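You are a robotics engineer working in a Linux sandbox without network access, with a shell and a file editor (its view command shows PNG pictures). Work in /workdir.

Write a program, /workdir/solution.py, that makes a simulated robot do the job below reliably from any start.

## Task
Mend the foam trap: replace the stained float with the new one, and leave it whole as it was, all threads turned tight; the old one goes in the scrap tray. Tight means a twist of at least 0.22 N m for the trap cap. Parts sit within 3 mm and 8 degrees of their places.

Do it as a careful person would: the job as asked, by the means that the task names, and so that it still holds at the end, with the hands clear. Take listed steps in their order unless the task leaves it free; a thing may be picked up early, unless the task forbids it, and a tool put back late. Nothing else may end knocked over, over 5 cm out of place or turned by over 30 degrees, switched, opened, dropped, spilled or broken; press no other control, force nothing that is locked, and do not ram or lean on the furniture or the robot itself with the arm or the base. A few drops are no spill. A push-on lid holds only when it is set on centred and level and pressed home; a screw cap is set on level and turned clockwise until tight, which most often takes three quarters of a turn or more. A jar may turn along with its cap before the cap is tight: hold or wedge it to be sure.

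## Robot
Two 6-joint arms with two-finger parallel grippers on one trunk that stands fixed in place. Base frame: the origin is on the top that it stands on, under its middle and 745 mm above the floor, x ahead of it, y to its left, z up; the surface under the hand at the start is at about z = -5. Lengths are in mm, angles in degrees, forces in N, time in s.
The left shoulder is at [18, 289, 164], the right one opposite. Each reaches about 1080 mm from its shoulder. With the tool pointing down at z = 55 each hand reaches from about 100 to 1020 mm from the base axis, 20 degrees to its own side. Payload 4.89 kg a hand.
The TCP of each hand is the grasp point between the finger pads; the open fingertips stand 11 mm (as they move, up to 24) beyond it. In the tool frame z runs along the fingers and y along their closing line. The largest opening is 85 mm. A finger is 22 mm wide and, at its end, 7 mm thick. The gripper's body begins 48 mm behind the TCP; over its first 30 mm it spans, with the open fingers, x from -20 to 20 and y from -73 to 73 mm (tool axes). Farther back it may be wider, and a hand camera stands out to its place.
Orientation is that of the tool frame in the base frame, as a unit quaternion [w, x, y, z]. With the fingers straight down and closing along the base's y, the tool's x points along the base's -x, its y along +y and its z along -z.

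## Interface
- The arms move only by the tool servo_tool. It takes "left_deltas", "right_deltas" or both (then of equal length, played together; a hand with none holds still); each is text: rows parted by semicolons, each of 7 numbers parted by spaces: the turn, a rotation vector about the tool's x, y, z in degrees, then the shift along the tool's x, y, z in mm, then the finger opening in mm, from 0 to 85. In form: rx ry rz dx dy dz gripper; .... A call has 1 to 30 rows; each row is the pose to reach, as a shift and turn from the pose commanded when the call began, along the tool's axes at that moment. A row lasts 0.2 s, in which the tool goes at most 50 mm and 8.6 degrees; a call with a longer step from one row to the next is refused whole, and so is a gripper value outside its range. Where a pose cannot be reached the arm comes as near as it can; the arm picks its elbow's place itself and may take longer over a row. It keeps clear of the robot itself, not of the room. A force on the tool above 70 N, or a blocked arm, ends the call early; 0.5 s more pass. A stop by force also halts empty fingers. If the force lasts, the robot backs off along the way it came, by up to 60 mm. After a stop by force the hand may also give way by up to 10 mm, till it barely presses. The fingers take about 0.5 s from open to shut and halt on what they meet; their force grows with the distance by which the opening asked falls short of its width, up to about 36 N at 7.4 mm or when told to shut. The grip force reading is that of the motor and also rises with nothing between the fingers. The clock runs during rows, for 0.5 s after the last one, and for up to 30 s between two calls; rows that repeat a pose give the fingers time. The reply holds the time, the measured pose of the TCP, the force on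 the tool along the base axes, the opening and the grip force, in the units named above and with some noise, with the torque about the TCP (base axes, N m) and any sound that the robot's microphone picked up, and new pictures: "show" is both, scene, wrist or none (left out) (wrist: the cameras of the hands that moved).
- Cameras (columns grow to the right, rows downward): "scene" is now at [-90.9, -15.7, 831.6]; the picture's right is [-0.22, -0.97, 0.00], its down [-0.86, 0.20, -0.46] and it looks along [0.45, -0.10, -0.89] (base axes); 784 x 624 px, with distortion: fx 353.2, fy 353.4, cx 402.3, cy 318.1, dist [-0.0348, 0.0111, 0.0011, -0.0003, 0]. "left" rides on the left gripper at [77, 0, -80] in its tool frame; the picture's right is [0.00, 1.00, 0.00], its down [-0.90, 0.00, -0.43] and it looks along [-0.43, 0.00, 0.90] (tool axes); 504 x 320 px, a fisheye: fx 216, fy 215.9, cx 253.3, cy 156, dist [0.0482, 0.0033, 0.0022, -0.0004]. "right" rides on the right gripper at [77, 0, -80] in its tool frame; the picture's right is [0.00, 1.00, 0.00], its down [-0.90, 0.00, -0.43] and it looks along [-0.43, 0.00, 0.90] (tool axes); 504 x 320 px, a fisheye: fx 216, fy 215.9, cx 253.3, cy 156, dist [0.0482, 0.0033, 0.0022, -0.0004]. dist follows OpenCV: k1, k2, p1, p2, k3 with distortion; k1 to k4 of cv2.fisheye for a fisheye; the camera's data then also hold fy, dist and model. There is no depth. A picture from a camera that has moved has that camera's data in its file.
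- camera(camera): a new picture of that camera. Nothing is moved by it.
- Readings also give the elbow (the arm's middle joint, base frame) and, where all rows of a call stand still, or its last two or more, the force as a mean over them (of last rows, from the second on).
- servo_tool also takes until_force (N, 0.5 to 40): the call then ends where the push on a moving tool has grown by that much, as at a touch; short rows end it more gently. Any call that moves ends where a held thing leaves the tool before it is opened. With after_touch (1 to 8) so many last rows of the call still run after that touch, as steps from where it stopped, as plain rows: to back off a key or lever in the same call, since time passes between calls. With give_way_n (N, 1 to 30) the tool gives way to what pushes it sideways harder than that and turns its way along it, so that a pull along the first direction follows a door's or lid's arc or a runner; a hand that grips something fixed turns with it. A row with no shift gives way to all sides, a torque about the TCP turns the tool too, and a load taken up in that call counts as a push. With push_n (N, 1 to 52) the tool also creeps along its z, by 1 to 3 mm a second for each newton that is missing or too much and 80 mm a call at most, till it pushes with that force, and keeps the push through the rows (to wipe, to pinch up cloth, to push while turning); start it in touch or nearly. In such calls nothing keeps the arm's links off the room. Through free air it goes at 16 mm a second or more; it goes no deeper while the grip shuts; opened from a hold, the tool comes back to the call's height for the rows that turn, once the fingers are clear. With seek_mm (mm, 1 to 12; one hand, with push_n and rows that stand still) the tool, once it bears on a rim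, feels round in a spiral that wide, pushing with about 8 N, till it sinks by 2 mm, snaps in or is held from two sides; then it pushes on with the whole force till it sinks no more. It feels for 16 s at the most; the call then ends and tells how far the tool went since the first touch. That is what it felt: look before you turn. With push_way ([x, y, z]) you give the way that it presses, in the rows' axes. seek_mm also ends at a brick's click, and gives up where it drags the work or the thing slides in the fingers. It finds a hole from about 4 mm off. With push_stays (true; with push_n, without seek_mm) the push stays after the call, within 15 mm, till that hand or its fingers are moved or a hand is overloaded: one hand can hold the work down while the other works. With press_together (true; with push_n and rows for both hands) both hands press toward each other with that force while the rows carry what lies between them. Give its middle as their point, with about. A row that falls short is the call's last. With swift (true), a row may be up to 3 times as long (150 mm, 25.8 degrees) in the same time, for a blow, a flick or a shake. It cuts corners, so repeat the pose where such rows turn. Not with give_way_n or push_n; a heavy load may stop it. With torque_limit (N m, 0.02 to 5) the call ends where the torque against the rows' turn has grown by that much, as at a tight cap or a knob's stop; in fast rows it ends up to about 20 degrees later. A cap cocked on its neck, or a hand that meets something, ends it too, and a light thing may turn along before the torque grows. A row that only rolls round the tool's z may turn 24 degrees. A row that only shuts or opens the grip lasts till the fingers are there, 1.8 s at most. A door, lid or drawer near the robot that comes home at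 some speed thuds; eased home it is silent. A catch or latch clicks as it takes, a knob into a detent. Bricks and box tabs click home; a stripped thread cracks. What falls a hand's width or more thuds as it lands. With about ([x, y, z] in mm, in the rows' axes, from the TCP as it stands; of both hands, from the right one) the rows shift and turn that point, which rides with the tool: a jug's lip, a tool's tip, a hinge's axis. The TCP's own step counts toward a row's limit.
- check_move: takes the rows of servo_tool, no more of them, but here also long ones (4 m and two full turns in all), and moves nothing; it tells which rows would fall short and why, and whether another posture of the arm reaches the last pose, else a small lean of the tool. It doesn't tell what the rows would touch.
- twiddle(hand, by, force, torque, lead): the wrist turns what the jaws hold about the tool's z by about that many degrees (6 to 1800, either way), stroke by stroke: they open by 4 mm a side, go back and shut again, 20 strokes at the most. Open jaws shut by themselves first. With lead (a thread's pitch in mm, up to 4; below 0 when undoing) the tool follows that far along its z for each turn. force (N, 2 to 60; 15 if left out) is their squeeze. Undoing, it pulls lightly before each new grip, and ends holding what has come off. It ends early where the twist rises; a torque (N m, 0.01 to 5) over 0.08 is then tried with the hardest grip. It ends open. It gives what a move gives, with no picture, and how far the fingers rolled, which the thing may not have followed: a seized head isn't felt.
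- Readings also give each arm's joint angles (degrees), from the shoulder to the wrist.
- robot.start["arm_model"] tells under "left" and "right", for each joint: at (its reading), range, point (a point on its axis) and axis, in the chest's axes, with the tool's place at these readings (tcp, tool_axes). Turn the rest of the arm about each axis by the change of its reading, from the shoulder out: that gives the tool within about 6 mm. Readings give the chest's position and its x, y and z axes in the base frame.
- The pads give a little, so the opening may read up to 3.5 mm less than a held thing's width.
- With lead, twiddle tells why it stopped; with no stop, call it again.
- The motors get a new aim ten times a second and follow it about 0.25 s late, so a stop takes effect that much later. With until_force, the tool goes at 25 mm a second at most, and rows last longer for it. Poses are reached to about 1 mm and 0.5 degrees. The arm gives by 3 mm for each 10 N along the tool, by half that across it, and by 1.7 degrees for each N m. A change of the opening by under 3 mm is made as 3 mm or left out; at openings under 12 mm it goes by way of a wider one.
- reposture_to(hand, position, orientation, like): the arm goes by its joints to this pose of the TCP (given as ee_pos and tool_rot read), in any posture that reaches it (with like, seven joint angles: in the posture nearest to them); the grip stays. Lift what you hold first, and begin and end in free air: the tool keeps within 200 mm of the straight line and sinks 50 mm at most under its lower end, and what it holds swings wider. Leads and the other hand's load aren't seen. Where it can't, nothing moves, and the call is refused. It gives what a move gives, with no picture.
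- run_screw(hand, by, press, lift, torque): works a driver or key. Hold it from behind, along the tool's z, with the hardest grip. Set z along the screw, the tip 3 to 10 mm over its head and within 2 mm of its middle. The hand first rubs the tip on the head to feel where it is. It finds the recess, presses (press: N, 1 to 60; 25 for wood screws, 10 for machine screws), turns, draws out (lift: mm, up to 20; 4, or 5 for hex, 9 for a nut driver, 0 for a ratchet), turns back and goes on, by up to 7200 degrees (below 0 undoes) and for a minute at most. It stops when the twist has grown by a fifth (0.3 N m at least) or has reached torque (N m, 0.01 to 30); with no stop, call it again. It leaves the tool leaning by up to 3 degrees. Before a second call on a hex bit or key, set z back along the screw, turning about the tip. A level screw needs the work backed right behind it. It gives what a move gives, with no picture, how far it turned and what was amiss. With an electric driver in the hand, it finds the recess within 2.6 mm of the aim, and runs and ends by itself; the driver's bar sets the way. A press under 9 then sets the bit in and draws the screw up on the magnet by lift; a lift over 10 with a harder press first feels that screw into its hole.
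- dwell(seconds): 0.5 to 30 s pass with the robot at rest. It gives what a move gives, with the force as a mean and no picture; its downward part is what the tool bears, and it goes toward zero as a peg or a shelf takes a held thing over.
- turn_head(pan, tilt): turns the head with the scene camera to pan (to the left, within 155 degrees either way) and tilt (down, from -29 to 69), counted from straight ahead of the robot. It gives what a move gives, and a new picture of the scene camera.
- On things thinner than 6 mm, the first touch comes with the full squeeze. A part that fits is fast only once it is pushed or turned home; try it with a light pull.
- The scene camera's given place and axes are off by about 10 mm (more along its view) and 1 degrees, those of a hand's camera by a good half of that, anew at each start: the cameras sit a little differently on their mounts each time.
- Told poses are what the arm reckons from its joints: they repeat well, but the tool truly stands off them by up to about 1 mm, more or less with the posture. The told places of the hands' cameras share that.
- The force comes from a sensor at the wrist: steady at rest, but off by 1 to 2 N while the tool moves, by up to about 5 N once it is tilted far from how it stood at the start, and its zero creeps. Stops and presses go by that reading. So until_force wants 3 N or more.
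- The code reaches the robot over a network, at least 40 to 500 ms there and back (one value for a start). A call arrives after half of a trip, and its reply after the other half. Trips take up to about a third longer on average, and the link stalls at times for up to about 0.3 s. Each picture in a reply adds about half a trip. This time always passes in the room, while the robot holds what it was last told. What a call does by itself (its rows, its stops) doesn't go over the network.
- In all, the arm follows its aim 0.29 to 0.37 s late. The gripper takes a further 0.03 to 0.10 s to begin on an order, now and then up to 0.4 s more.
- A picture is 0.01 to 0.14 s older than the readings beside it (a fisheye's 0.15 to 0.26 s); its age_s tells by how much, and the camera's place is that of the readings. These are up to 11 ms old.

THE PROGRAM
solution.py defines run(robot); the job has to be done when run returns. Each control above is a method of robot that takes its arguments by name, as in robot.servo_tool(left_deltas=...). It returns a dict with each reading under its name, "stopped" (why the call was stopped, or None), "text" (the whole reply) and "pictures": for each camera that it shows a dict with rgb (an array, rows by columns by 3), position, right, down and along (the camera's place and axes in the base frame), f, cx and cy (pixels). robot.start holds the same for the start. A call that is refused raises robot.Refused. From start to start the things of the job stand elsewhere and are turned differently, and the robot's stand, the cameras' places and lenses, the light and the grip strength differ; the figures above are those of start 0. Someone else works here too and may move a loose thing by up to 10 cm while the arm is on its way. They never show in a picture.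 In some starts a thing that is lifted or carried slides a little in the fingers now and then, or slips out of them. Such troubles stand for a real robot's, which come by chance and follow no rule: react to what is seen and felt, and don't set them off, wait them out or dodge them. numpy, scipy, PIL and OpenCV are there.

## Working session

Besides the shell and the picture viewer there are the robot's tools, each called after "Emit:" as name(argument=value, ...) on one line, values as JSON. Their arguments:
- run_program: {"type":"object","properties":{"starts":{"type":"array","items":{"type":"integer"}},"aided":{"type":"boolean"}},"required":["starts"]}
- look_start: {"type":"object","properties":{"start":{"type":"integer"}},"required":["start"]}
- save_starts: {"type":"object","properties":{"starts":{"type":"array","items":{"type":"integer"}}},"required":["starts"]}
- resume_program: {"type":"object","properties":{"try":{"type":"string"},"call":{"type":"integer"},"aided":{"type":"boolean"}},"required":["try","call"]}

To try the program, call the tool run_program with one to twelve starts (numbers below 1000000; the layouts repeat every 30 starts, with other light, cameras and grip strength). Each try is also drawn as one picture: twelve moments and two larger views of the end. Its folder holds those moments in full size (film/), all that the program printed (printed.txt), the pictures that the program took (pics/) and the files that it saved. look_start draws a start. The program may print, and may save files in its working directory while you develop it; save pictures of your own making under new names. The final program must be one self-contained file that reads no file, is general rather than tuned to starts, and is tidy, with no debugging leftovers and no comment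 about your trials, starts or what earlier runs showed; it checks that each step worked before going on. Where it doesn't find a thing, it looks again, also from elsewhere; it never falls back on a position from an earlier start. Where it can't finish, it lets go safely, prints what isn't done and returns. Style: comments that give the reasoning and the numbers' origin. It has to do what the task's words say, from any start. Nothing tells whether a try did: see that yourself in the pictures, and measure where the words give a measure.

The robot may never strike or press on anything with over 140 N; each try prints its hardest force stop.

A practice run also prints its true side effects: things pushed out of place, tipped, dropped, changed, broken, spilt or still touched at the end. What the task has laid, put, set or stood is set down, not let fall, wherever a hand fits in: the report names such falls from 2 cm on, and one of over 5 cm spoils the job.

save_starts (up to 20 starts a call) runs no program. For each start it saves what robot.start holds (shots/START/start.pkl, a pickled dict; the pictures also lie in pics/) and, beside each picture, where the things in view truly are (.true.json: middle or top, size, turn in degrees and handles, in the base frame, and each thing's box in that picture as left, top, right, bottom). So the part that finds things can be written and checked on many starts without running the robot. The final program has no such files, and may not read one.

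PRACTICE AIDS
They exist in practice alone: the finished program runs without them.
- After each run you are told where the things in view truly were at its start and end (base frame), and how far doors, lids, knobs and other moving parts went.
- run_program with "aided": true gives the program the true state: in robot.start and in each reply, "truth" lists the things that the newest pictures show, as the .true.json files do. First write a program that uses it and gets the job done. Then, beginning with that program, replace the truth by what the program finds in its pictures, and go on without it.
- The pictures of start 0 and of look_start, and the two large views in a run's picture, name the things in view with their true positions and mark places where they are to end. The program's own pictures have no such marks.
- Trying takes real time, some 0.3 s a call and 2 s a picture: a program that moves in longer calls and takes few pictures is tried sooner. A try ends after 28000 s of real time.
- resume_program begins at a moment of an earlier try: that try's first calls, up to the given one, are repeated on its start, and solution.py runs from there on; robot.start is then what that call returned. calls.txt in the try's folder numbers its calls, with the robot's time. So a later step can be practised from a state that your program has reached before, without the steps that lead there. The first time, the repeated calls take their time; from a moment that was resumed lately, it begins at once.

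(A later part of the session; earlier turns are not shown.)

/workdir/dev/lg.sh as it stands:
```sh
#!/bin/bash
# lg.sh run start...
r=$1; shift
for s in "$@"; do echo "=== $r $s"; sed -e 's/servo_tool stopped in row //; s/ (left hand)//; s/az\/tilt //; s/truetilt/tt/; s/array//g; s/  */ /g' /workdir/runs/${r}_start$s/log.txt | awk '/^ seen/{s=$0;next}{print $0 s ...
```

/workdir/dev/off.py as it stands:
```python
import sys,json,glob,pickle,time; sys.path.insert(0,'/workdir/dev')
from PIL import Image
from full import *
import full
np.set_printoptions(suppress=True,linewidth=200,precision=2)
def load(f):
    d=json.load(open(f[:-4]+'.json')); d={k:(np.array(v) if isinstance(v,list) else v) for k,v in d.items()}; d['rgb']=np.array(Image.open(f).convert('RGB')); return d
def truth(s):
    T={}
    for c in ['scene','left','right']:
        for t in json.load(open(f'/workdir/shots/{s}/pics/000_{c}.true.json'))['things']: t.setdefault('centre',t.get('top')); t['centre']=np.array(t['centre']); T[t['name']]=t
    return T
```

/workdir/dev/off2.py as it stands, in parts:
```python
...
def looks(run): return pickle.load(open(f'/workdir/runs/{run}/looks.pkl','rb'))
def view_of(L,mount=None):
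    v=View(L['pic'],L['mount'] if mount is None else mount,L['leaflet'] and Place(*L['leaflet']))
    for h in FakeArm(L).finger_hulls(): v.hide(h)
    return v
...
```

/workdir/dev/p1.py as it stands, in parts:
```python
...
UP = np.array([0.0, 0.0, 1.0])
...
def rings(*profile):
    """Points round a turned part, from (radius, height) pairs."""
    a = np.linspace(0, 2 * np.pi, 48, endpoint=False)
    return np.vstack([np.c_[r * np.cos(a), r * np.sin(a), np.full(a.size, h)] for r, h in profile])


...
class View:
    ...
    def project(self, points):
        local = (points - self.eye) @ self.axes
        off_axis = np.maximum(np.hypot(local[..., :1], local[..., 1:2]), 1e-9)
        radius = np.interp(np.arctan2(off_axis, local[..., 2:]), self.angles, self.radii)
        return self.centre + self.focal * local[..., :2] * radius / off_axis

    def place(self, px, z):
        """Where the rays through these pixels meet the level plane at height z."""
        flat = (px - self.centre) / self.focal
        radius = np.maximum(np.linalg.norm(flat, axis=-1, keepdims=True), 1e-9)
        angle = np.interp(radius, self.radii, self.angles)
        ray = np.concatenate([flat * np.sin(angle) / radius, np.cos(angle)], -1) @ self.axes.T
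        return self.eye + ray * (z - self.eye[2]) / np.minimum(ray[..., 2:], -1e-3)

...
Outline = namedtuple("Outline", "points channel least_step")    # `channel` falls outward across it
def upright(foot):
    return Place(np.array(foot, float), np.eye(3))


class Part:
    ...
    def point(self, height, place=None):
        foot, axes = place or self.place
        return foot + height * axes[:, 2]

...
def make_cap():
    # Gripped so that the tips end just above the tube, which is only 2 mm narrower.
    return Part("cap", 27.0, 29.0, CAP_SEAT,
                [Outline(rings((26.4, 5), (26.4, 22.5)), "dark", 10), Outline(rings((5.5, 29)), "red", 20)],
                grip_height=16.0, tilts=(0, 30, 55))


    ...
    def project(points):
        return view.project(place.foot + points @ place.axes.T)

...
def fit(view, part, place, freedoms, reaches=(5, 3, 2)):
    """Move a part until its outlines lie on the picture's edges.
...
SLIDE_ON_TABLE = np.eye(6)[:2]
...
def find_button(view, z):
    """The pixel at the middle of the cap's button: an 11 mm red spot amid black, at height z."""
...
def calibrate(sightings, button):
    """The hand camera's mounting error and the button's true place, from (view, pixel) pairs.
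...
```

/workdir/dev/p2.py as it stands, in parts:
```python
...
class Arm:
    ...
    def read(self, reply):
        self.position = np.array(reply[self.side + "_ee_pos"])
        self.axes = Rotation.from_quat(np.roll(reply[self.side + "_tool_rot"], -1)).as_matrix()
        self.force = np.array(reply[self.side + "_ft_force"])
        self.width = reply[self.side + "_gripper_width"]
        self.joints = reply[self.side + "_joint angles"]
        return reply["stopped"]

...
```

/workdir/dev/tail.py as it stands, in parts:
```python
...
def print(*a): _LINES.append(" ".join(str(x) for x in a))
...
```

View /tmp/z.png

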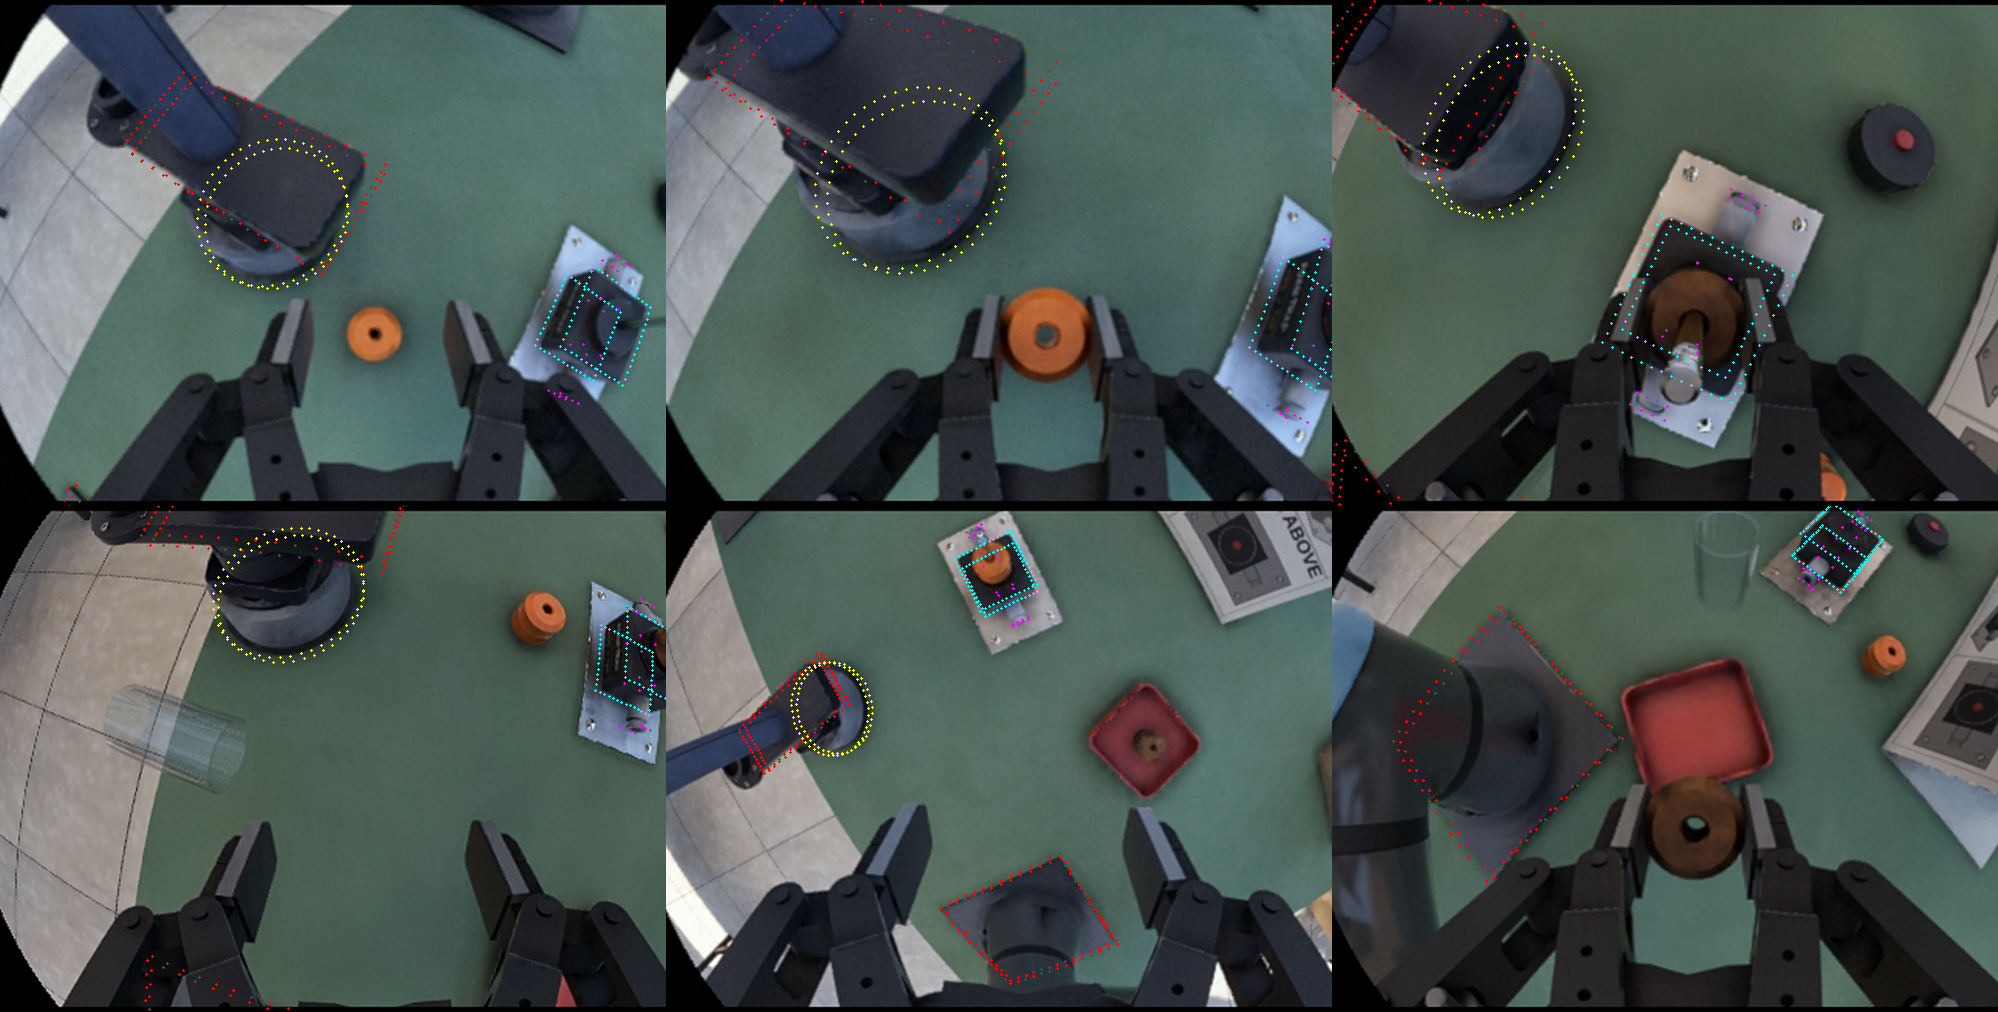

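```bash
cd /workdir; cat > /tmp/b.py <<'E'
exec(open('/workdir/dev/off2.py').read())
V=[view_of(looks(r)[i]) for r,i in (('013_start8',25),('013_start8',28),('013_start9',36))]
f=lambda X,Y:np.array([X/1.55+15,(Y+80)/1.55-55])
for pts in ([(370,152),(364,42),(156,154)],[(312,255),(259,180),(179,194)],[(228,152),(150,64)]):
    r=least_squares(lambda p:np.ravel([v.project(p)-f(*q) for v,q in zip(V,pts)]),[80,0,100]); print(r.x,r.fun)
E
python3 /tmp/b.py; dev/lg.sh 013 7 0 10 | grep -v "hold.*False" | cut -c1-200 | grep -v "twiddle" | head -60; sed -n '98,146p' runs/013_start4/calls.txt | tr '\n' ';'
```

```text
[ 72.47  27.47 104.75] [-0.18  1.73  1.1   1.44 -8.92  0.25]
[ 76.28 -24.61 108.77] [ 0.76 -1.48  0.94  2.02 -7.07  3.19]
[  9.96  -5.58 104.05] [-2.35  1.91  1.64 -1.24]
=== 013 7
[33 42s pic9] survey trap [211. 94.5 -3.5] mount [ 4.5 2.1 15.9 -0.3 -0.4 0. ] tray [ 272.7 -116.9 -3.5] new [369.1 186. -3.5] leaflet [423. 178. -3.5]
[42 57s pic10] hold cap True [135. 0.] mid_t [ 0. -0. 11.7] lean 0.0 h 125.0 w 52.9 ERR [-0.1 0.4 -1. ] TRUE_T [-0.3 -0.3 10.7] tt 0 seen (([-0.3, 0.2, -0.3]), -0.1)
[45 166s pic11] hold cap True [284.7 0. ] mid_t [ 0.5 -0.2 10.6] lean 1.8 h 135.3 w 52.1 ERR [ 0.2 0. -0.7] TRUE_T [ 0.5 -0. 9.9] tt 0 seen (([ 0.4, -0.2, -1.1]), 2.6)
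[51 176s pic13] hold cap True [135. -2.2] mid_t [ 0.1 -0. 11.5] lean 1.7 h 48.9 w 52.1 ERR [ 0. -0.3 -1.2] TRUE_T [ 0.2 0.2 10.3] tt 2 seen (([-0.3, 0.2, 0.8]), -1.8)
 [54 183s] 7: TOUCH [465.0, -180.2, 22.0] [0.3, 0.0, 0.9] w 52.1 
[55 185s pic13] release [ 465. -180.1 0. ]
[62 196s pic14] hold tube True [135. 0.] mid_t [ 0.4 0. 31.7] lean 0.0 h 40.0 w 52.4 ERR [-0.2 0.3 -1.5] TRUE_T [ 0.1 -0.1 30.2] tt 0 seen (([ 0.9, 0.5, -1.7]), 0.8)
[68 207s pic16] hold tube True [120. 0.] mid_t [-1.1 -0.2 32.6] lean 1.0 h 49.6 w 52.4 ERR [ 0.2 -1. -1.9] TRUE_T [-0.1 0.1 30.7] tt 0 seen (([-1.1, -0.2, 0.9]), -1.0)
 [74 218s] 8: TOUCH [329.4, -299.4, 73.6] [0.2, -0.1, 0.7] w 52.4 
[75 219s pic16] release [ 329.3 -300.2 0. ]
[83 234s pic17] hold stained float True [135. 40.] mid_t [-4.2 -0. 14.6] lean 0.0 h 49.0 w 33.2 ERR [ 0.2 -0.2 -1. ] TRUE_T [-3.3 0. 14.1] tt 0 seen (([ 0.3, -0. , 0.3]), 0.0)
 [94 250s] 7: TOUCH [274.6, -119.2, 30.8] [-1.1, 0.2, 3.1] w 33.2 
[95 251s pic21] release [ 271.5 -113.7 3.5]
[109 270s pic25] hold new float True [75. 40.] mid_t [-3.3 0. 14. ] lean 0.0 h 0.0 w 32.7 ERR [ 0.3 0.3 -1. ] TRUE_T [-2.9 -0.1 13. ] tt 0 seen (([0.7, 0.2, 0.6]), 0.0)
 [121 289s] 6: TOUCH [215.5, 89.3, 75.1] [-1.5, 0.0, 2.9] w 32.7 
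[123 291s pic28] release [211. 94.5 49.3]
[133 304s pic31] hold tube True [120. 0.] mid_t [-0.4 -0. 31.1] lean 0.0 h 0.0 w 52.1 ERR [ 0.7 -1. -1.5] TRUE_T [ 0.9 -0.1 29.6] tt 0 seen (([ 1.2, 0.3, -0.9]), 0.4)
[138 310s pic33] hold tube True [135. 0.1] mid_t [-1. -0.2 36.7] lean 0.2 h 145.0 w 51.6 ERR [ 1. -0.8 -0.5] TRUE_T [ 0.2 -0.3 36.2] tt 1 seen (([-0.6, -0.1, 5.6]), -0.0)
 [145 324s] 7: TOUCH [211.0, 94.2, 118.4] [0.7, 0.2, 1.8] w 51.6 
[147 326s pic34] release [211. 94.5 40.2]
[156 339s pic37] hold cap True [135. 0.] mid_t [-0.2 0. 11.8] lean 0.0 h 0.0 w 52.1 ERR [ 1. 0.3 -1. ] TRUE_T [ 0.4 -0.9 10.8] tt 0 seen (([ 5.8, 0.2, -5.1]), 2.2)
[158 341s pic38] hold cap True [135. 0.] mid_t [-6.5 -0.3 16.8] lean 2.3 h 24.8 w 52.1 ERR [ 4.9 -5.1 -6.3] TRUE_T [ 0.6 -0.1 10.5] tt 0 seen (([-6.1, -0.3, 5.2]), -2.3)
[161 346s pic39] hold cap True [135. 2.3] mid_t [-6.1 -0.4 29.9] lean 0.3 h 138.2 w 51.3 ERR [ 4.7 -4. -5.8] TRUE_T [ 0.2 -0.9 24.3] tt 2 seen (([ 0.4, -0.2, 13.1]), 0.4)
 [166 353s] 7: TOUCH [207.9, 98.1, 176.6] [0.3, 0.1, 0.8] w 51.3 
 [173 361s] 5: TOUCH [209.9, 98.8, 176.6] [0.2, 0.1, 1.3] w 51.3 
 [180 369s] 5: TOUCH [208.8, 98.7, 176.8] [0.4, 0.1, 1.2] w 51.3 
 [185 375s] 5: TOUCH [207.0, 99.4, 176.9] [0.2, -0.1, 1.4] w 51.3 
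 [190 381s] 5: TOUCH [205.9, 97.9, 176.8] [0.7, -0.1, 1.0] w 51.3 
 [194 386s] 5: TOUCH [206.6, 97.0, 176.7] [0.5, 0.2, 1.0] w 51.3 
 [198 390s] 5: TOUCH [208.6, 96.9, 176.6] [0.6, -0.1, 1.1] w 51.3 
 [202 395s] 5: TOUCH [210.6, 97.9, 176.7] [0.5, -0.3, 0.5] w 51.3 
 [209 403s] 5: TOUCH [208.8, 101.1, 176.9] [0.5, 0.0, 1.1] w 51.3 
 [216 412s] 6: TOUCH [205.7, 101.1, 176.7] [0.2, -0.4, 0.8] w 51.3 
 [220 416s] 5: TOUCH [204.6, 98.6, 177.0] [-0.3, 0.0, 0.9] w 51.3 
 [224 421s] 5: TOUCH [206.3, 95.8, 176.7] [0.0, -0.2, 0.6] w 51.3 
Stopped: the cap doesn't go on. Not done: putting the cap back; turning the cap tight.
 [227 424s] 4: TOUCH [206.4, 95.7, 176.8] [0.5, -0.1, 0.9] w 51.3 
[228 426s pic51] release [209.9 91.7 135.7]
=== 013 0
[30 37s pic8] survey trap [184.2 -26.3 -6.4] mount [-0.5 -0.5 -1.6 0.1 0.6 0.1] tray [ 98.8 -212.9 -6.4] new [195.2 244. -6.4] leaflet [451. -60. -6.4]
[36 48s pic9] hold cap True [120. 0.] mid_t [ 0.6 0. 11.2] lean 0.0 h 125.0 w 53.5 ERR [ 0.3 -0.3 -0.9] TRUE_T [ 0.9 -0.1 10.3] tt 0 seen (([-0.3, -0. , 0. ]), -0.1)
 [48 188s] 6: TOUCH [300.2, -180.8, 19.9] [-0.7, 0.3, 0.5] w 53.5 
[49 190s pic12] release [ 299.9 -180.4 0. ]
[55 199s pic13] hold tube True [120. 0.] mid_t [ 0.3 -0.1 31.6] lean 0.0 h 40.0 w 52.5 ERR [ 0. -0.4 -1.4] TRUE_T [ 0.7 0.1 30.2] tt 0 seen (([ 0.3, 0.3, -1.2]), 0.2)
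[58 205s pic14] hold tube True [120. 0.] mid_t [-1.3 -0.3 32.2] lean 0.9 h 150.4 w 52.5 ERR [ 0.7 -1.5 -2. ] TRUE_T [ 0.4 -0.1 30.2] tt 0 seen (([-1.2, -0.2, 0.6]), -0.9)
[61 208s pic15] hold tube True [150. 0.9] mid_t [-4.5 -0.1 35.7] lean 0.6 h 46.7 w 52.5 ERR [ 4.4 -2.4 -4.7] TRUE_T [ 0.6 -0.3 31.1] tt 1 seen (([-3. , 0.2, 3.5]), -0.7)
 [65 216s] 9: TOUCH [282.5, 121.3, 70.8] [-0.6, 0.0, 0.6] w 52.5 
[66 218s pic15] release [285.6 119.7 0. ]
[75 232s pic16] hold stained float True [120. 40.] mid_t [-4.1 -0. 14.8] lean 0.0 h 49.0 w 33.5 ERR [ 0.1 -0.4 -0.9] TRUE_T [-3.2 0. 14.4] tt 0 seen (([ 0.3, -0. , 0.2]), 0.0)
 [86 247s] 7: TOUCH [102.5, -220.9, 27.8] [-0.6, -0.4, 0.0] w 33.5 
[87 249s pic20] release [ 97.9 -216.3 3.5]
[104 271s pic24] hold new float True [165. 40.] mid_t [-3.1 0. 14.2] lean 0.0 h -0.0 w 34.0 ERR [ 0.1 -0. -0.9] TRUE_T [-2.5 0. 13.6] tt 0 seen (([-0.2, 0.6, -0.2]), -0.0)
 [113 286s] 6: TOUCH [187.7, -32.4, 72.1] [-0.8, -1.2, 1.0] w 34.0 
[114 286s pic27] hold new float True [120. 40.1] mid_t [-0.9 -1. 11.8] lean 0.1 h 52.3 w 34.0 ERR [-0.6 0.1 2.5] TRUE_T [-2.8 -0.5 13.5] tt 0 seen (([ 2.2, -1. , -2.4]), -0.0)
Stopped: the new float stays 3 mm above its seat. Not done: putting the new float on the rod; putting the tube back; putting the cap back; turning the cap tight.
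 [115 287s] 2: TOUCH [187.8, -32.5, 72.1] [-0.7, -1.5, 0.3] w 34.0 
[116 289s pic27] release [183.5 -27. 52.3]
=== 013 10
[33 41s pic9] survey trap [282.5 -30. -3.9] mount [-0.2 -4.9 14. 0.3 0.5 0.1] tray [ 348.3 -193. -3.9] new [323.5 222.3 -3.9] leaflet [ 486. -144. -3.9]
98 272.1 s servo_tool;99 273.8 s servo_tool;100 273.9 s camera;101 274.1 s check_move;102 279.1 s servo_tool;103 279.2 s camera;104 280.5 s servo_tool;105 285.4 s servo_tool;106 285.5 s camera;107 285.8 s check_move;108 287.7 s servo_tool;109 287.8 s camera;110 289.1 s servo_tool;111 290.2 s servo_tool;112 291.4 s servo_tool;113 292.5 s servo_tool;114 297.4 s servo_tool;115 297.5 s camera;116 297.8 s check_move;117 299.7 s servo_tool;118 299.8 s camera;119 301.1 s servo_tool;120 302.2 s servo_tool;121 303.4 s servo_tool;122 304.5 s servo_tool;123 309.4 s servo_tool;124 309.5 s camera;125 309.8 s check_move;126 311.7 s servo_tool;127 311.8 s camera;128 313.1 s servo_tool;129 314.2 s servo_tool;130 315.3 s servo_tool;131 316.4 s servo_tool;132 321.4 s servo_tool;133 321.5 s camera;134 321.8 s check_move;135 323.7 s servo_tool;136 323.8 s camera;137 325.1 s servo_tool;138 326.2 s servo_tool;139 331.1 s servo_tool;140 331.2 s camera;141 332.4 s servo_tool;142 333.6 s servo_tool;143 335.1 s servo_tool;144 335.2 s camera;145 337.0 s servo_tool;146 337.1 s camera;
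```

```bash
cd /workdir; cat > /tmp/d.py <<'E'
exec(open('/workdir/dev/off2.py').read())
cap=make_cap()
for r in (5.5,):
  cap.outlines=[Outline(rings((r,29)),'red',20)]
  E=[[],[]]
  for s in range(12):
    Ls=[L for L in looks(f'013_start{s}') if not L['mount'].any()]
    t=Ls[0]['truth']; zs=[t['trap cap']['centre'][2]-139.5,t['trap cap']['foot_top_z'][0]-125]; tb=np.mean(zs); B=np.array([*t['trap cap']['centre'][:2],tb+154])
    S=[[],[]]
    for L in Ls:
        v=view_of(L); px=find_button(v,149)
        if px is None: print('none'); continue
        S[0].append((v,px)); pl,sup=fit(v,cap,upright(v.place(px,149)-29*UP),SLIDE_ON_TABLE,(2,2)); S[1].append((v,v.project(cap.point(29,pl))))
    out=[]
    for k in (0,1):
        m,b,sc=calibrate(S[k],B); E[k].append(b-B); out+=[b-B,round(sc,2),m]
    print(s,*out)
  print(np.mean(E,1),np.std(E,1))
E
python3 /tmp/d.py
```

```text
0 [ 0.17 -0.34 -1.11] 0.21 [-0.53 -0.47 -1.63  0.07  0.58  0.11] [ 0.26 -0.28 -0.65] 0.2 [-0.49 -0.76 -1.59 -0.02  0.6   0.1 ]
1 [-0.21  0.18 -0.55] 0.19 [ 0.39 -1.57 -3.86 -0.01  0.06  0.82] [-0.2   0.2  -0.28] 0.16 [ 0.29 -1.92 -3.75 -0.12  0.06  0.85]
2 [-0.   -0.33 -0.47] 0.14 [ 0.17  1.04  8.55 -0.14 -0.35  0.09] [-0.13 -0.9  -0.48] 0.66 [ 1.27  0.84  7.49 -0.31 -0.7  -0.18]
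3 [-0.18 -0.4  -0.85] 0.18 [-0.37  1.95 -7.57 -0.67 -0.01  0.04] [-0.16 -0.3  -0.59] 0.19 [-0.5   1.9  -7.64 -0.65  0.05  0.07]
4 [ 0.15 -0.19 -0.87] 0.2 [ 2.03  2.62 -5.2  -0.09 -0.27 -0.41] [ 0.18 -0.25 -0.35] 0.16 [ 2.02  2.3  -5.24 -0.2  -0.27 -0.37]
5 [-1.29  0.05 -1.28] 0.18 [ 0.08 -2.65  0.02  0.51  0.51  0.34] [-1.56  0.03 -0.88] 0.25 [-0.17 -2.28  0.03  0.64  0.49  0.39]
6 [ 0.71 -0.82 -0.66] 0.29 [-0.87  3.1   2.44 -0.29  0.32 -0.13] [ 0.77 -0.86 -0.15] 0.2 [-0.97  2.75  2.4  -0.41  0.36 -0.19]
7 [-0.05  0.48 -1.26] 0.17 [ 4.47  2.08 15.86 -0.32 -0.35  0.03] [ 0.51 -0.25  0.22] 1.06 [ 4.64  2.95 14.43 -0.53 -0.38 -0.  ]
8 [ 0.02 -0.22 -0.27] 0.21 [ -2.33  -2.67 -10.57  -0.08  -0.04  -0.33] [-0.03 -0.29  0.01] 0.17 [ -2.37  -2.71 -10.39  -0.09  -0.04  -0.31]
9 [-0.29 -0.63 -0.29] 0.23 [ 3.04  1.63  0.33  0.08  0.46 -0.82] [-0.16 -0.68  1.26] 0.27 [ 3.34  2.24 -0.67  0.1   0.42 -0.69]
none
10 [-0.47  0.01 -0.67] 0.23 [-0.18 -4.85 14.01  0.3   0.45  0.13] [-0.97 -0.17 -2.15] 0.69 [-0.83 -5.51 13.71  0.3   0.55  0.27]
11 [-0.05 -0.09 -0.69] 0.19 [ 0.32 -0.32 -4.97  0.57  0.52 -0.09] [ 0.03 -0.03 -0.24] 0.14 [-0.01 -0.55 -5.13  0.51  0.66 -0.21]
[[-0.12 -0.19 -0.75]
 [-0.12 -0.31 -0.36]] [[0.45 0.34 0.33]
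 [0.6  0.32 0.75]]
```

```bash
cd /workdir && ls dev runs | head -150 && wc dev/p1.py dev/p2.py dev/tail.py && cat dev/p1.py
```

```text
dev:
base0.py
build.sh
exp1.py
full.py
lg.sh
mont.py
off.py
off2.py
p1.py
p2.py
tail.py
v0.py

runs:
003_start0
004_start0
005_start0
006_start0
007_start11
008_start11
009_start0
010_start1
010_start13
010_start25
010_start4
011_start0
011_start1
011_start11
011_start4
012_start0
012_start1
012_start27
012_start4
013_start0
013_start1
013_start10
013_start11
013_start2
013_start3
013_start4
013_start5
013_start6
013_start7
013_start8
013_start9
014_start2
  418  2425 18988 dev/p1.py
  692  4007 34456 dev/p2.py
   50   422  3588 dev/tail.py
 1160  6854 57032 total
"""Replace the stained float of a beer line foam trap.

The trap is a body screwed to the table, with an upright rod. The float slides
on the rod, the clear tube stands round it, and the cap is screwed onto the rod.
So: cap off, tube off, old float into the tray, new float on, tube on, cap on.

The left arm does all of it, since the tray may stand too near the right arm's
foot for that arm, and since one arm repeats its own errors. Its camera is first
calibrated on the cap's red button; from then on each part is measured just
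before it is gripped, and again in the fingers before it is put anywhere.

Lengths are in mm, angles in degrees, forces in N. Sizes of things are their
nominal ones, or were measured in pictures from the calibrated hand camera.
"""
from collections import namedtuple
from itertools import chain, islice, product

import cv2
import numpy as np
from scipy.ndimage import map_coordinates
from scipy.optimize import least_squares
from scipy.spatial.transform import Rotation

UP = np.array([0.0, 0.0, 1.0])

# Heights above the table in the whole trap: the foot of each part, the rod's end.
TUBE_SEAT, FLOAT_SEAT, CAP_SEAT, ROD_TOP = 40.0, 49.0, 125.0, 139.0
BUTTON_TOP = CAP_SEAT + 29.0
PITCH = 1.5             # of the rod's thread; three turns of it hold the cap
TIGHT = 0.35            # N m: the 0.22 asked for, and four times the sensor's noise
TRAY, TRAY_FLOOR = (110.0, 100.0, 22.0), 3.5
LEAFLET_SIZE, LEAFLET_LEAN = (420.0, 305.0), 30.0
BENCH = ((-60.0, 620.0), (-480.0, 480.0))   # x and y between which things are sought
MAT = np.array([78.0, 110.0, 90.0])     # each picture is scaled to give the mat this colour


class Trouble(Exception):
    """A step has failed in spite of retries."""


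class Retake(Exception):
    """The part is out of the fingers before it is in its place."""


# --------------------------------------------------------------------- geometry

def turn(vector):
    """The matrix of a rotation vector in degrees."""
    return Rotation.from_rotvec(vector, degrees=True).as_matrix()


def turn_vector(matrix):
    return Rotation.from_matrix(matrix).as_rotvec(degrees=True)


def heading(azimuth):
    return np.array([np.cos(np.radians(azimuth)), np.sin(np.radians(azimuth)), 0.0])


def azimuth_of(vector):
    return np.degrees(np.arctan2(vector[1], vector[0]))


def apart(a, b):
    """Distance seen from above."""
    return np.linalg.norm(np.asarray(a)[..., :2] - np.asarray(b)[..., :2], axis=-1)


def facing(azimuth, tilt):
    """Tool axes: fingers down, camera toward `azimuth`, then the fingers swung that way by `tilt`.

    A positive tilt thus brings the camera over what the fingers hold.
    """
    x = heading(azimuth)
    return np.column_stack([x, np.cross(-UP, x), -UP]) @ turn([0, tilt, 0])


def rings(*profile):
    """Points round a turned part, from (radius, height) pairs."""
    a = np.linspace(0, 2 * np.pi, 48, endpoint=False)
    return np.vstack([np.c_[r * np.cos(a), r * np.sin(a), np.full(a.size, h)] for r, h in profile])


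def bench_grid(step, z):
    x, y = np.meshgrid(np.arange(*BENCH[0], step), np.arange(*BENCH[1], step), indexing="ij")
    return np.stack([x, y, np.full(x.shape, z)], -1)


def on_bench(point):
    return all(low < value < high for value, (low, high) in zip(point, BENCH))


def leaflet_frame(leaflet, points):
    """Points as seen from the middle of the leaflet's foot: across it, up its face, out of its face."""
    return (points - leaflet.foot) @ leaflet.axes


def fingertip(opening):
    """How far the tips stand beyond the TCP: they swing on an arc from 24 (shut) to 11 (open)."""
    return 24.0 - 13.0 * (opening / 85.0) ** 2.5


# --------------------------------------------------------------------- pictures

class View:
    """A picture, with its camera model and with colours evened out by those of the mat."""

    def __init__(self, picture, mount_error=(0.0,) * 6, leaflet=None):
        self.picture, self.leaflet = picture, leaflet
        self.focal = np.array([picture["f"], picture.get("fy", picture["f"])])
        self.centre = np.array([picture["cx"], picture["cy"]])
        self.remount(mount_error)

        # The lens as a table: angle off the axis against radius in the picture.
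        k = picture.get("dist", np.zeros(5))
        if picture.get("model") == "fisheye":
            a = np.linspace(0, 1.6, 400)
            radii = a * (1 + k[0] * a**2 + k[1] * a**4 + k[2] * a**6 + k[3] * a**8)
        else:
            a = np.linspace(0, 1.2, 400)
            t = np.tan(a)
            radii = t * (1 + k[0] * t**2 + k[1] * t**4 + k[4] * t**6)
        self.angles, self.radii = a, radii

        rgb = cv2.GaussianBlur(np.asarray(picture["rgb"], np.float32), (0, 0), 0.7)
        rows, columns = np.indices(rgb.shape[:2])
        # The fisheye's picture ends in black at 1.15 focal lengths from its middle.
        off_middle = np.hypot(columns - self.centre[0], rows - self.centre[1])
        self.open = (off_middle < 1.13 * self.focal[0]).astype(np.uint8)

        red, green, blue = np.moveaxis(rgb * (MAT / self.mat_colour(rgb)).astype(np.float32), -1, 0)
        pale = red + blue - 1.2 * green
        self.channel = {"red": red, "hole": -red, "dark": -green, "pale": pale, "bore": -pale,
                        "warm": 150 * (red - blue) / (red + blue + 30)}
        warm = (red > 1.15 * green) & (red > 1.7 * blue) & (green > 1.25 * blue)
        self.mask = {"red": (red > 1.35 * green) & (red > 1.25 * blue) & (red > 45) & ~warm,
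                     "warm": warm & (red > 30),
                     "dark": (green < 75) & (red < 1.2 * green) & (green < 1.13 * blue),
                     "paper": (red > 110) & (green > 120) & (blue > 110),
                     "mat": (green > 1.22 * red) & (green > 1.1 * blue) & (green > 55)}

    def mat_colour(self, rgb):
        """The median of the greener half of what the picture shows of the bench."""
        px = self.project(bench_grid(15, 0.0))
        columns, rows = px[self.shows(px)].astype(int).T
        seen = rgb[rows, columns] if len(rows) > 20 else rgb.reshape(-1, 3)
        greenness = 2 * seen[:, 1] - seen[:, 0] - seen[:, 2]
        return np.maximum(np.median(seen[greenness >= np.median(greenness)], axis=0), 1.0)

    def remount(self, error):
        """Correct the camera's told place by a shift and a turn in its own axes."""
        told = np.column_stack([self.picture[key] for key in ("right", "down", "along")])
        self.eye = self.picture["position"] + told @ error[:3]
        self.axes = told @ turn(error[3:])

    def project(self, points):
        local = (points - self.eye) @ self.axes
        off_axis = np.maximum(np.hypot(local[..., :1], local[..., 1:2]), 1e-9)
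        radius = np.interp(np.arctan2(off_axis, local[..., 2:]), self.angles, self.radii)
        return self.centre + self.focal * local[..., :2] * radius / off_axis

    def place(self, px, z):
        """Where the rays through these pixels meet the level plane at height z."""
        flat = (px - self.centre) / self.focal
        radius = np.maximum(np.linalg.norm(flat, axis=-1, keepdims=True), 1e-9)
        angle = np.interp(radius, self.radii, self.angles)
        ray = np.concatenate([flat * np.sin(angle) / radius, np.cos(angle)], -1) @ self.axes.T
        return self.eye + ray * (z - self.eye[2]) / np.minimum(ray[..., 2:], -1e-3)

    def scale(self, point):
        """Pixels to a millimetre at this point."""
        return self.focal[0] / np.linalg.norm(point - self.eye)

    @staticmethod
    def sample(image, px):
        return map_coordinates(image.astype(np.float32, copy=False), [px[..., 1], px[..., 0]], order=1)

    def shows(self, px):
        return self.sample(self.open, px) > 0.99

    def hide(self, points):
        """Leave out of all searches what this convex body covers."""
        hull = cv2.convexHull(np.round(self.project(points)).astype(np.int32))
        cv2.fillConvexPoly(self.open, hull, 0)

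    def share(self, colour, points):
        """The share of these points, as far as they are in view, that has this colour."""
        px = self.project(points)
        px = px[self.shows(px)]
        return self.sample(self.mask[colour], px).mean() if len(px) else 0.0

    def could_see(self, point):
        """False off the bench and in line with the leaflet, whose pictures look like the real parts."""
        if self.leaflet is not None:
            near, far = (leaflet_frame(self.leaflet, p) for p in (self.eye, point))
            if near[2] > max(far[2], 0):
                across, upward, _ = near + (far - near) * near[2] / (near[2] - far[2])
                if abs(across) < LEAFLET_SIZE[0] / 2 and 0 < upward < LEAFLET_SIZE[1]:
                    return False
        return on_bench(point)

    def blobs(self, colour, z):
        """Patches of a colour, taken to lie at height z: middle, width in mm, pixels."""
        count, labels, stats, middles = cv2.connectedComponentsWithStats(self.open * self.mask[colour])
        for i in range(1, count):
            middle = self.place(middles[i], z)
            if stats[i, cv2.CC_STAT_AREA] >= 5 and self.could_see(middle):
                width = 2 * np.sqrt(stats[i, cv2.CC_STAT_AREA] / np.pi) / self.scale(middle)
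                yield middle, width, np.argwhere(labels == i)[:, ::-1].astype(float)


# ------------------------------------------------------------------------ parts

Place = namedtuple("Place", "foot axes")    # the middle of a part's underside; its axis is axes[:, 2]
Outline = namedtuple("Outline", "points channel least_step")    # `channel` falls outward across it


def upright(foot):
    return Place(np.array(foot, float), np.eye(3))


class Part:
    """A turned part: its shape, how it is gripped and where it was last known to be."""

    def __init__(self, name, radius, height, seat, outlines, grip_height, tilts):
        self.name, self.radius, self.height, self.seat = name, radius, height, seat
        self.outlines, self.grip_height, self.tilts = outlines, grip_height, tilts
        self.place = None
        self.mounted = False

    def point(self, height, place=None):
        foot, axes = place or self.place
        return foot + height * axes[:, 2]

    def middle(self, place=None):
        return self.point(self.height / 2, place)

    def hull(self, place=None):
        foot, axes = place or self.place
        return foot + rings((self.radius, 0), (self.radius, self.height)) @ axes.T


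def make_cap():
    # Gripped so that the tips end just above the tube, which is only 2 mm narrower.
    return Part("cap", 27.0, 29.0, CAP_SEAT,
                [Outline(rings((26.4, 5), (26.4, 22.5)), "dark", 10), Outline(rings((5.5, 29)), "red", 20)],
                grip_height=16.0, tilts=(0, 30, 55))


def make_tube():
    # Of the clear tube only the cut upper edge shows well, as a pale ring.
    return Part("tube", 26.0, 90.0, TUBE_SEAT,
                [Outline(rings((26, 90)), "pale", 6), Outline(rings((23, 90)), "bore", 6)],
                grip_height=66.0, tilts=(0, 30, 55))


def make_float(name):
    # Upright, the palm meets the rod before the pads have a good hold; 25 degrees clear it.
    return Part(name, 17.0, 33.0, FLOAT_SEAT,
                [Outline(rings((13, 0), (17, 4), (17, 29), (13, 33)), "warm", 15),
                 Outline(rings((4.6, 33)), "hole", 12)],
                grip_height=18.0, tilts=(40, 30, 55))


def find_edges(view, outline, place, reach):
    """Seek an outline's edge within `reach` pixels of where `place` puts it.

    Gives the part's points for which one was found, the edge's pixels, its
    normals, and the number of points in view.
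    """
    def project(points):
        return view.project(place.foot + points @ place.axes.T)

    order = cv2.convexHull(project(outline.points).astype(np.float32), returnPoints=False)[:, 0]
    corners = outline.points[np.r_[order, order[0]]]
    run = np.r_[0, np.cumsum(np.linalg.norm(np.diff(project(corners), axis=0), axis=1))]
    evenly = np.linspace(0, run[-1], 48, endpoint=False)
    points = np.column_stack([np.interp(evenly, run, column) for column in corners.T])

    px = project(points)
    normals = (np.roll(px, -1, 0) - np.roll(px, 1, 0))[:, ::-1] * [1, -1]
    normals /= np.maximum(np.linalg.norm(normals, axis=1, keepdims=True), 1e-9)
    normals *= np.sign(np.sum(normals * (px - px.mean(0))))
    across = normals[:, None]
    probes = px[:, None] + np.linspace(-reach, reach, 41)[:, None] * across
    channel = view.channel[outline.channel]
    steps = (view.sample(channel, probes - across) - view.sample(channel, probes + across)) * view.shows(probes)
    best = steps.argmax(1)
    in_view = view.shows(px)
    found = in_view & (steps.max(1) > outline.least_step) & (best > 0) & (best < 40)
    return points[found], probes[np.arange(48), best][found], normals[found], in_view.sum()


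def fit(view, part, place, freedoms, reaches=(5, 3, 2)):
    """Move a part until its outlines lie on the picture's edges.

    Each row of `freedoms` is a shift and a turn about the grip that it may make.
    Gives the place, and the share of the outlines in view that bears it out.
    """
    def moved(amounts):
        twist = amounts @ freedoms
        pivot, rotation = part.point(part.grip_height, place), turn(twist[3:])
        return Place(pivot + twist[:3] + rotation @ (place.foot - pivot), rotation @ place.axes)

    def misses(amounts):
        foot, axes = moved(amounts)
        return np.r_[np.sum((view.project(foot + points @ axes.T) - px) * normals, 1), 0.02 * amounts]

    support = 0.0
    for reach in reaches:
        *edges, in_view = zip(*(find_edges(view, outline, place, reach) for outline in part.outlines))
        points, px, normals = map(np.vstack, edges)
        if len(points) < 16:
            return place, 0.0
        result = least_squares(misses, np.zeros(len(freedoms)), loss="cauchy", f_scale=reach / 4, ftol=1e-4)
        place = moved(result.x)
        support = np.sum(np.abs(result.fun[:len(points)]) < 1.2) / max(sum(in_view), 60)
    return place, support


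SLIDE_ON_TABLE = np.eye(6)[:2]


# --------------------------------------------------------------- finding things

def find_button(view, z):
    """The pixel at the middle of the cap's button: an 11 mm red spot amid black, at height z."""
    for middle, width, px in view.blobs("red", z):
        if 7 < width < 16 and view.share("dark", middle + rings((14, -6), (20, -6))) > 0.75:
            # The lit top alone counts, not the dim side: weigh by what lies over half its red.
            span = int(np.ceil(9 * view.scale(middle)))
            window = np.round(px.mean(0)) + np.mgrid[-span:span + 1, -span:span + 1].reshape(2, -1).T
            if view.shows(window).all():
                red = view.sample(view.channel["red"], window)
                low, high = np.percentile(red, [30, 92])
                return np.average(window, axis=0, weights=np.clip((red - low) / (high - low) - 0.3, 0, 0.4))
    return None


def find_tray(view, table):
    """The tray's place: a red patch that fills a rectangle of the tray's size."""
    for _, width, px in view.blobs("red", table + TRAY[2]):
        if width > 60:
            rim = view.place(px, table + TRAY[2])[:, :2].astype(np.float32)
            middle, sides, angle = cv2.minAreaRect(rim)
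            if abs(max(sides) - TRAY[0]) < 14 and abs(min(sides) - TRAY[1]) < 12:
                return Place(np.array([*middle, table]), turn(angle * UP))
    return None


def find_leaflet(view, table):
    """The leaflet's place: paper must lie just inside its foot and lower sides, and none just outside."""
    paper = cv2.GaussianBlur(view.mask["paper"].astype(np.float32), (0, 0), 1.5)
    half = LEAFLET_SIZE[0] / 2

    def border(inset):
        return np.array([(x, inset, 0) for x in np.linspace(-0.9, 0.9, 10) * half]
                        + [(side * (half - inset), y, 0) for side in (-1, 1) for y in (20, 70, 120)])

    feet = bench_grid(7, table).reshape(-1, 1, 3)
    feet = feet[feet[:, 0, 0] > 200]
    best, found = 0.35, None
    for azimuth in np.arange(-45, 46, 2.5):
        axes = turn((azimuth - 90) * UP) @ turn([90 - LEAFLET_LEAN, 0, 0])
        inside, outside = (view.sample(paper, view.project(feet + border(inset) @ axes.T)) for inset in (10, -10))
        score = (inside - outside).mean(1)
        if score.max() > best:
            best, found = score.max(), Place(feet[score.argmax(), 0], axes)
    return found


def pale_rings(view, z, radius):
    """The likeliest middles of a pale ring of this radius that lies level at height z."""
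    step = 1.5
    grid = bench_grid(step, z)
    px = view.project(grid)
    flat = view.sample(view.channel["pale"], px)
    # A thin bright line, capped so that a faint whole ring beats a strong arc.
    line = np.clip(flat - cv2.GaussianBlur(flat, (0, 0), 2.5), -6, 6) * view.shows(px)
    off = step * np.hypot(*np.mgrid[-22:23, -22:23]) - radius
    on, beside = np.abs(off) < 1.4, (np.abs(off) > 3) & (np.abs(off) < 6)
    score = cv2.filter2D(line, -1, (on / on.sum() - beside / beside.sum()).astype(np.float32))
    peaks = (score == cv2.dilate(score, np.ones((9, 9)))) & (score > 2.5)
    return [point for point in grid[peaks][np.argsort(-score[peaks])] if view.could_see(point)][:4]


def find_standing(view, part, floor):
    """The place of a part that stands upright at height `floor`, or None."""
    top = floor + part.height
    if part.name == "cap":
        button = find_button(view, top)
        guesses = [] if button is None else [view.place(button, top)]
    elif part.name == "tube":
        guesses = pale_rings(view, top, part.radius - 1.5)
    else:
        # The lit side of the new float has a red of about 200, that of the stained one about 100.
        guesses = [middle for middle, width, px in view.blobs("warm", floor + part.height / 2)
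                   if 22 < width < 48
                   and (np.percentile(view.sample(view.channel["red"], px), 85) > 145) == (part.name == "new float")]
    fits = [fit(view, part, upright([*guess[:2], floor]), SLIDE_ON_TABLE) for guess in guesses]
    place, support = max(fits, key=lambda result: result[1], default=(None, 0.0))
    return place if support > 0.5 else None


def calibrate(sightings, button):
    """The hand camera's mounting error and the button's true place, from (view, pixel) pairs.

    Weak priors (the 5 mm and half a degree told of the mount, against 0.2 px of noise) steady the fit.
    """
    def misses(unknowns):
        for view, _ in sightings:
            view.remount(unknowns[:6])
        seen = [view.project(unknowns[6:]) - px for view, px in sightings]
        return np.r_[np.ravel(seen), 0.03 * unknowns[:3], 0.4 * unknowns[3:6]]

    rough = least_squares(misses, np.r_[np.zeros(6), button])
    result = least_squares(misses, rough.x, loss="soft_l1", f_scale=0.4)
    return result.x[:6], result.x[6:], np.sqrt(np.mean(result.fun[:-6] ** 2))
```

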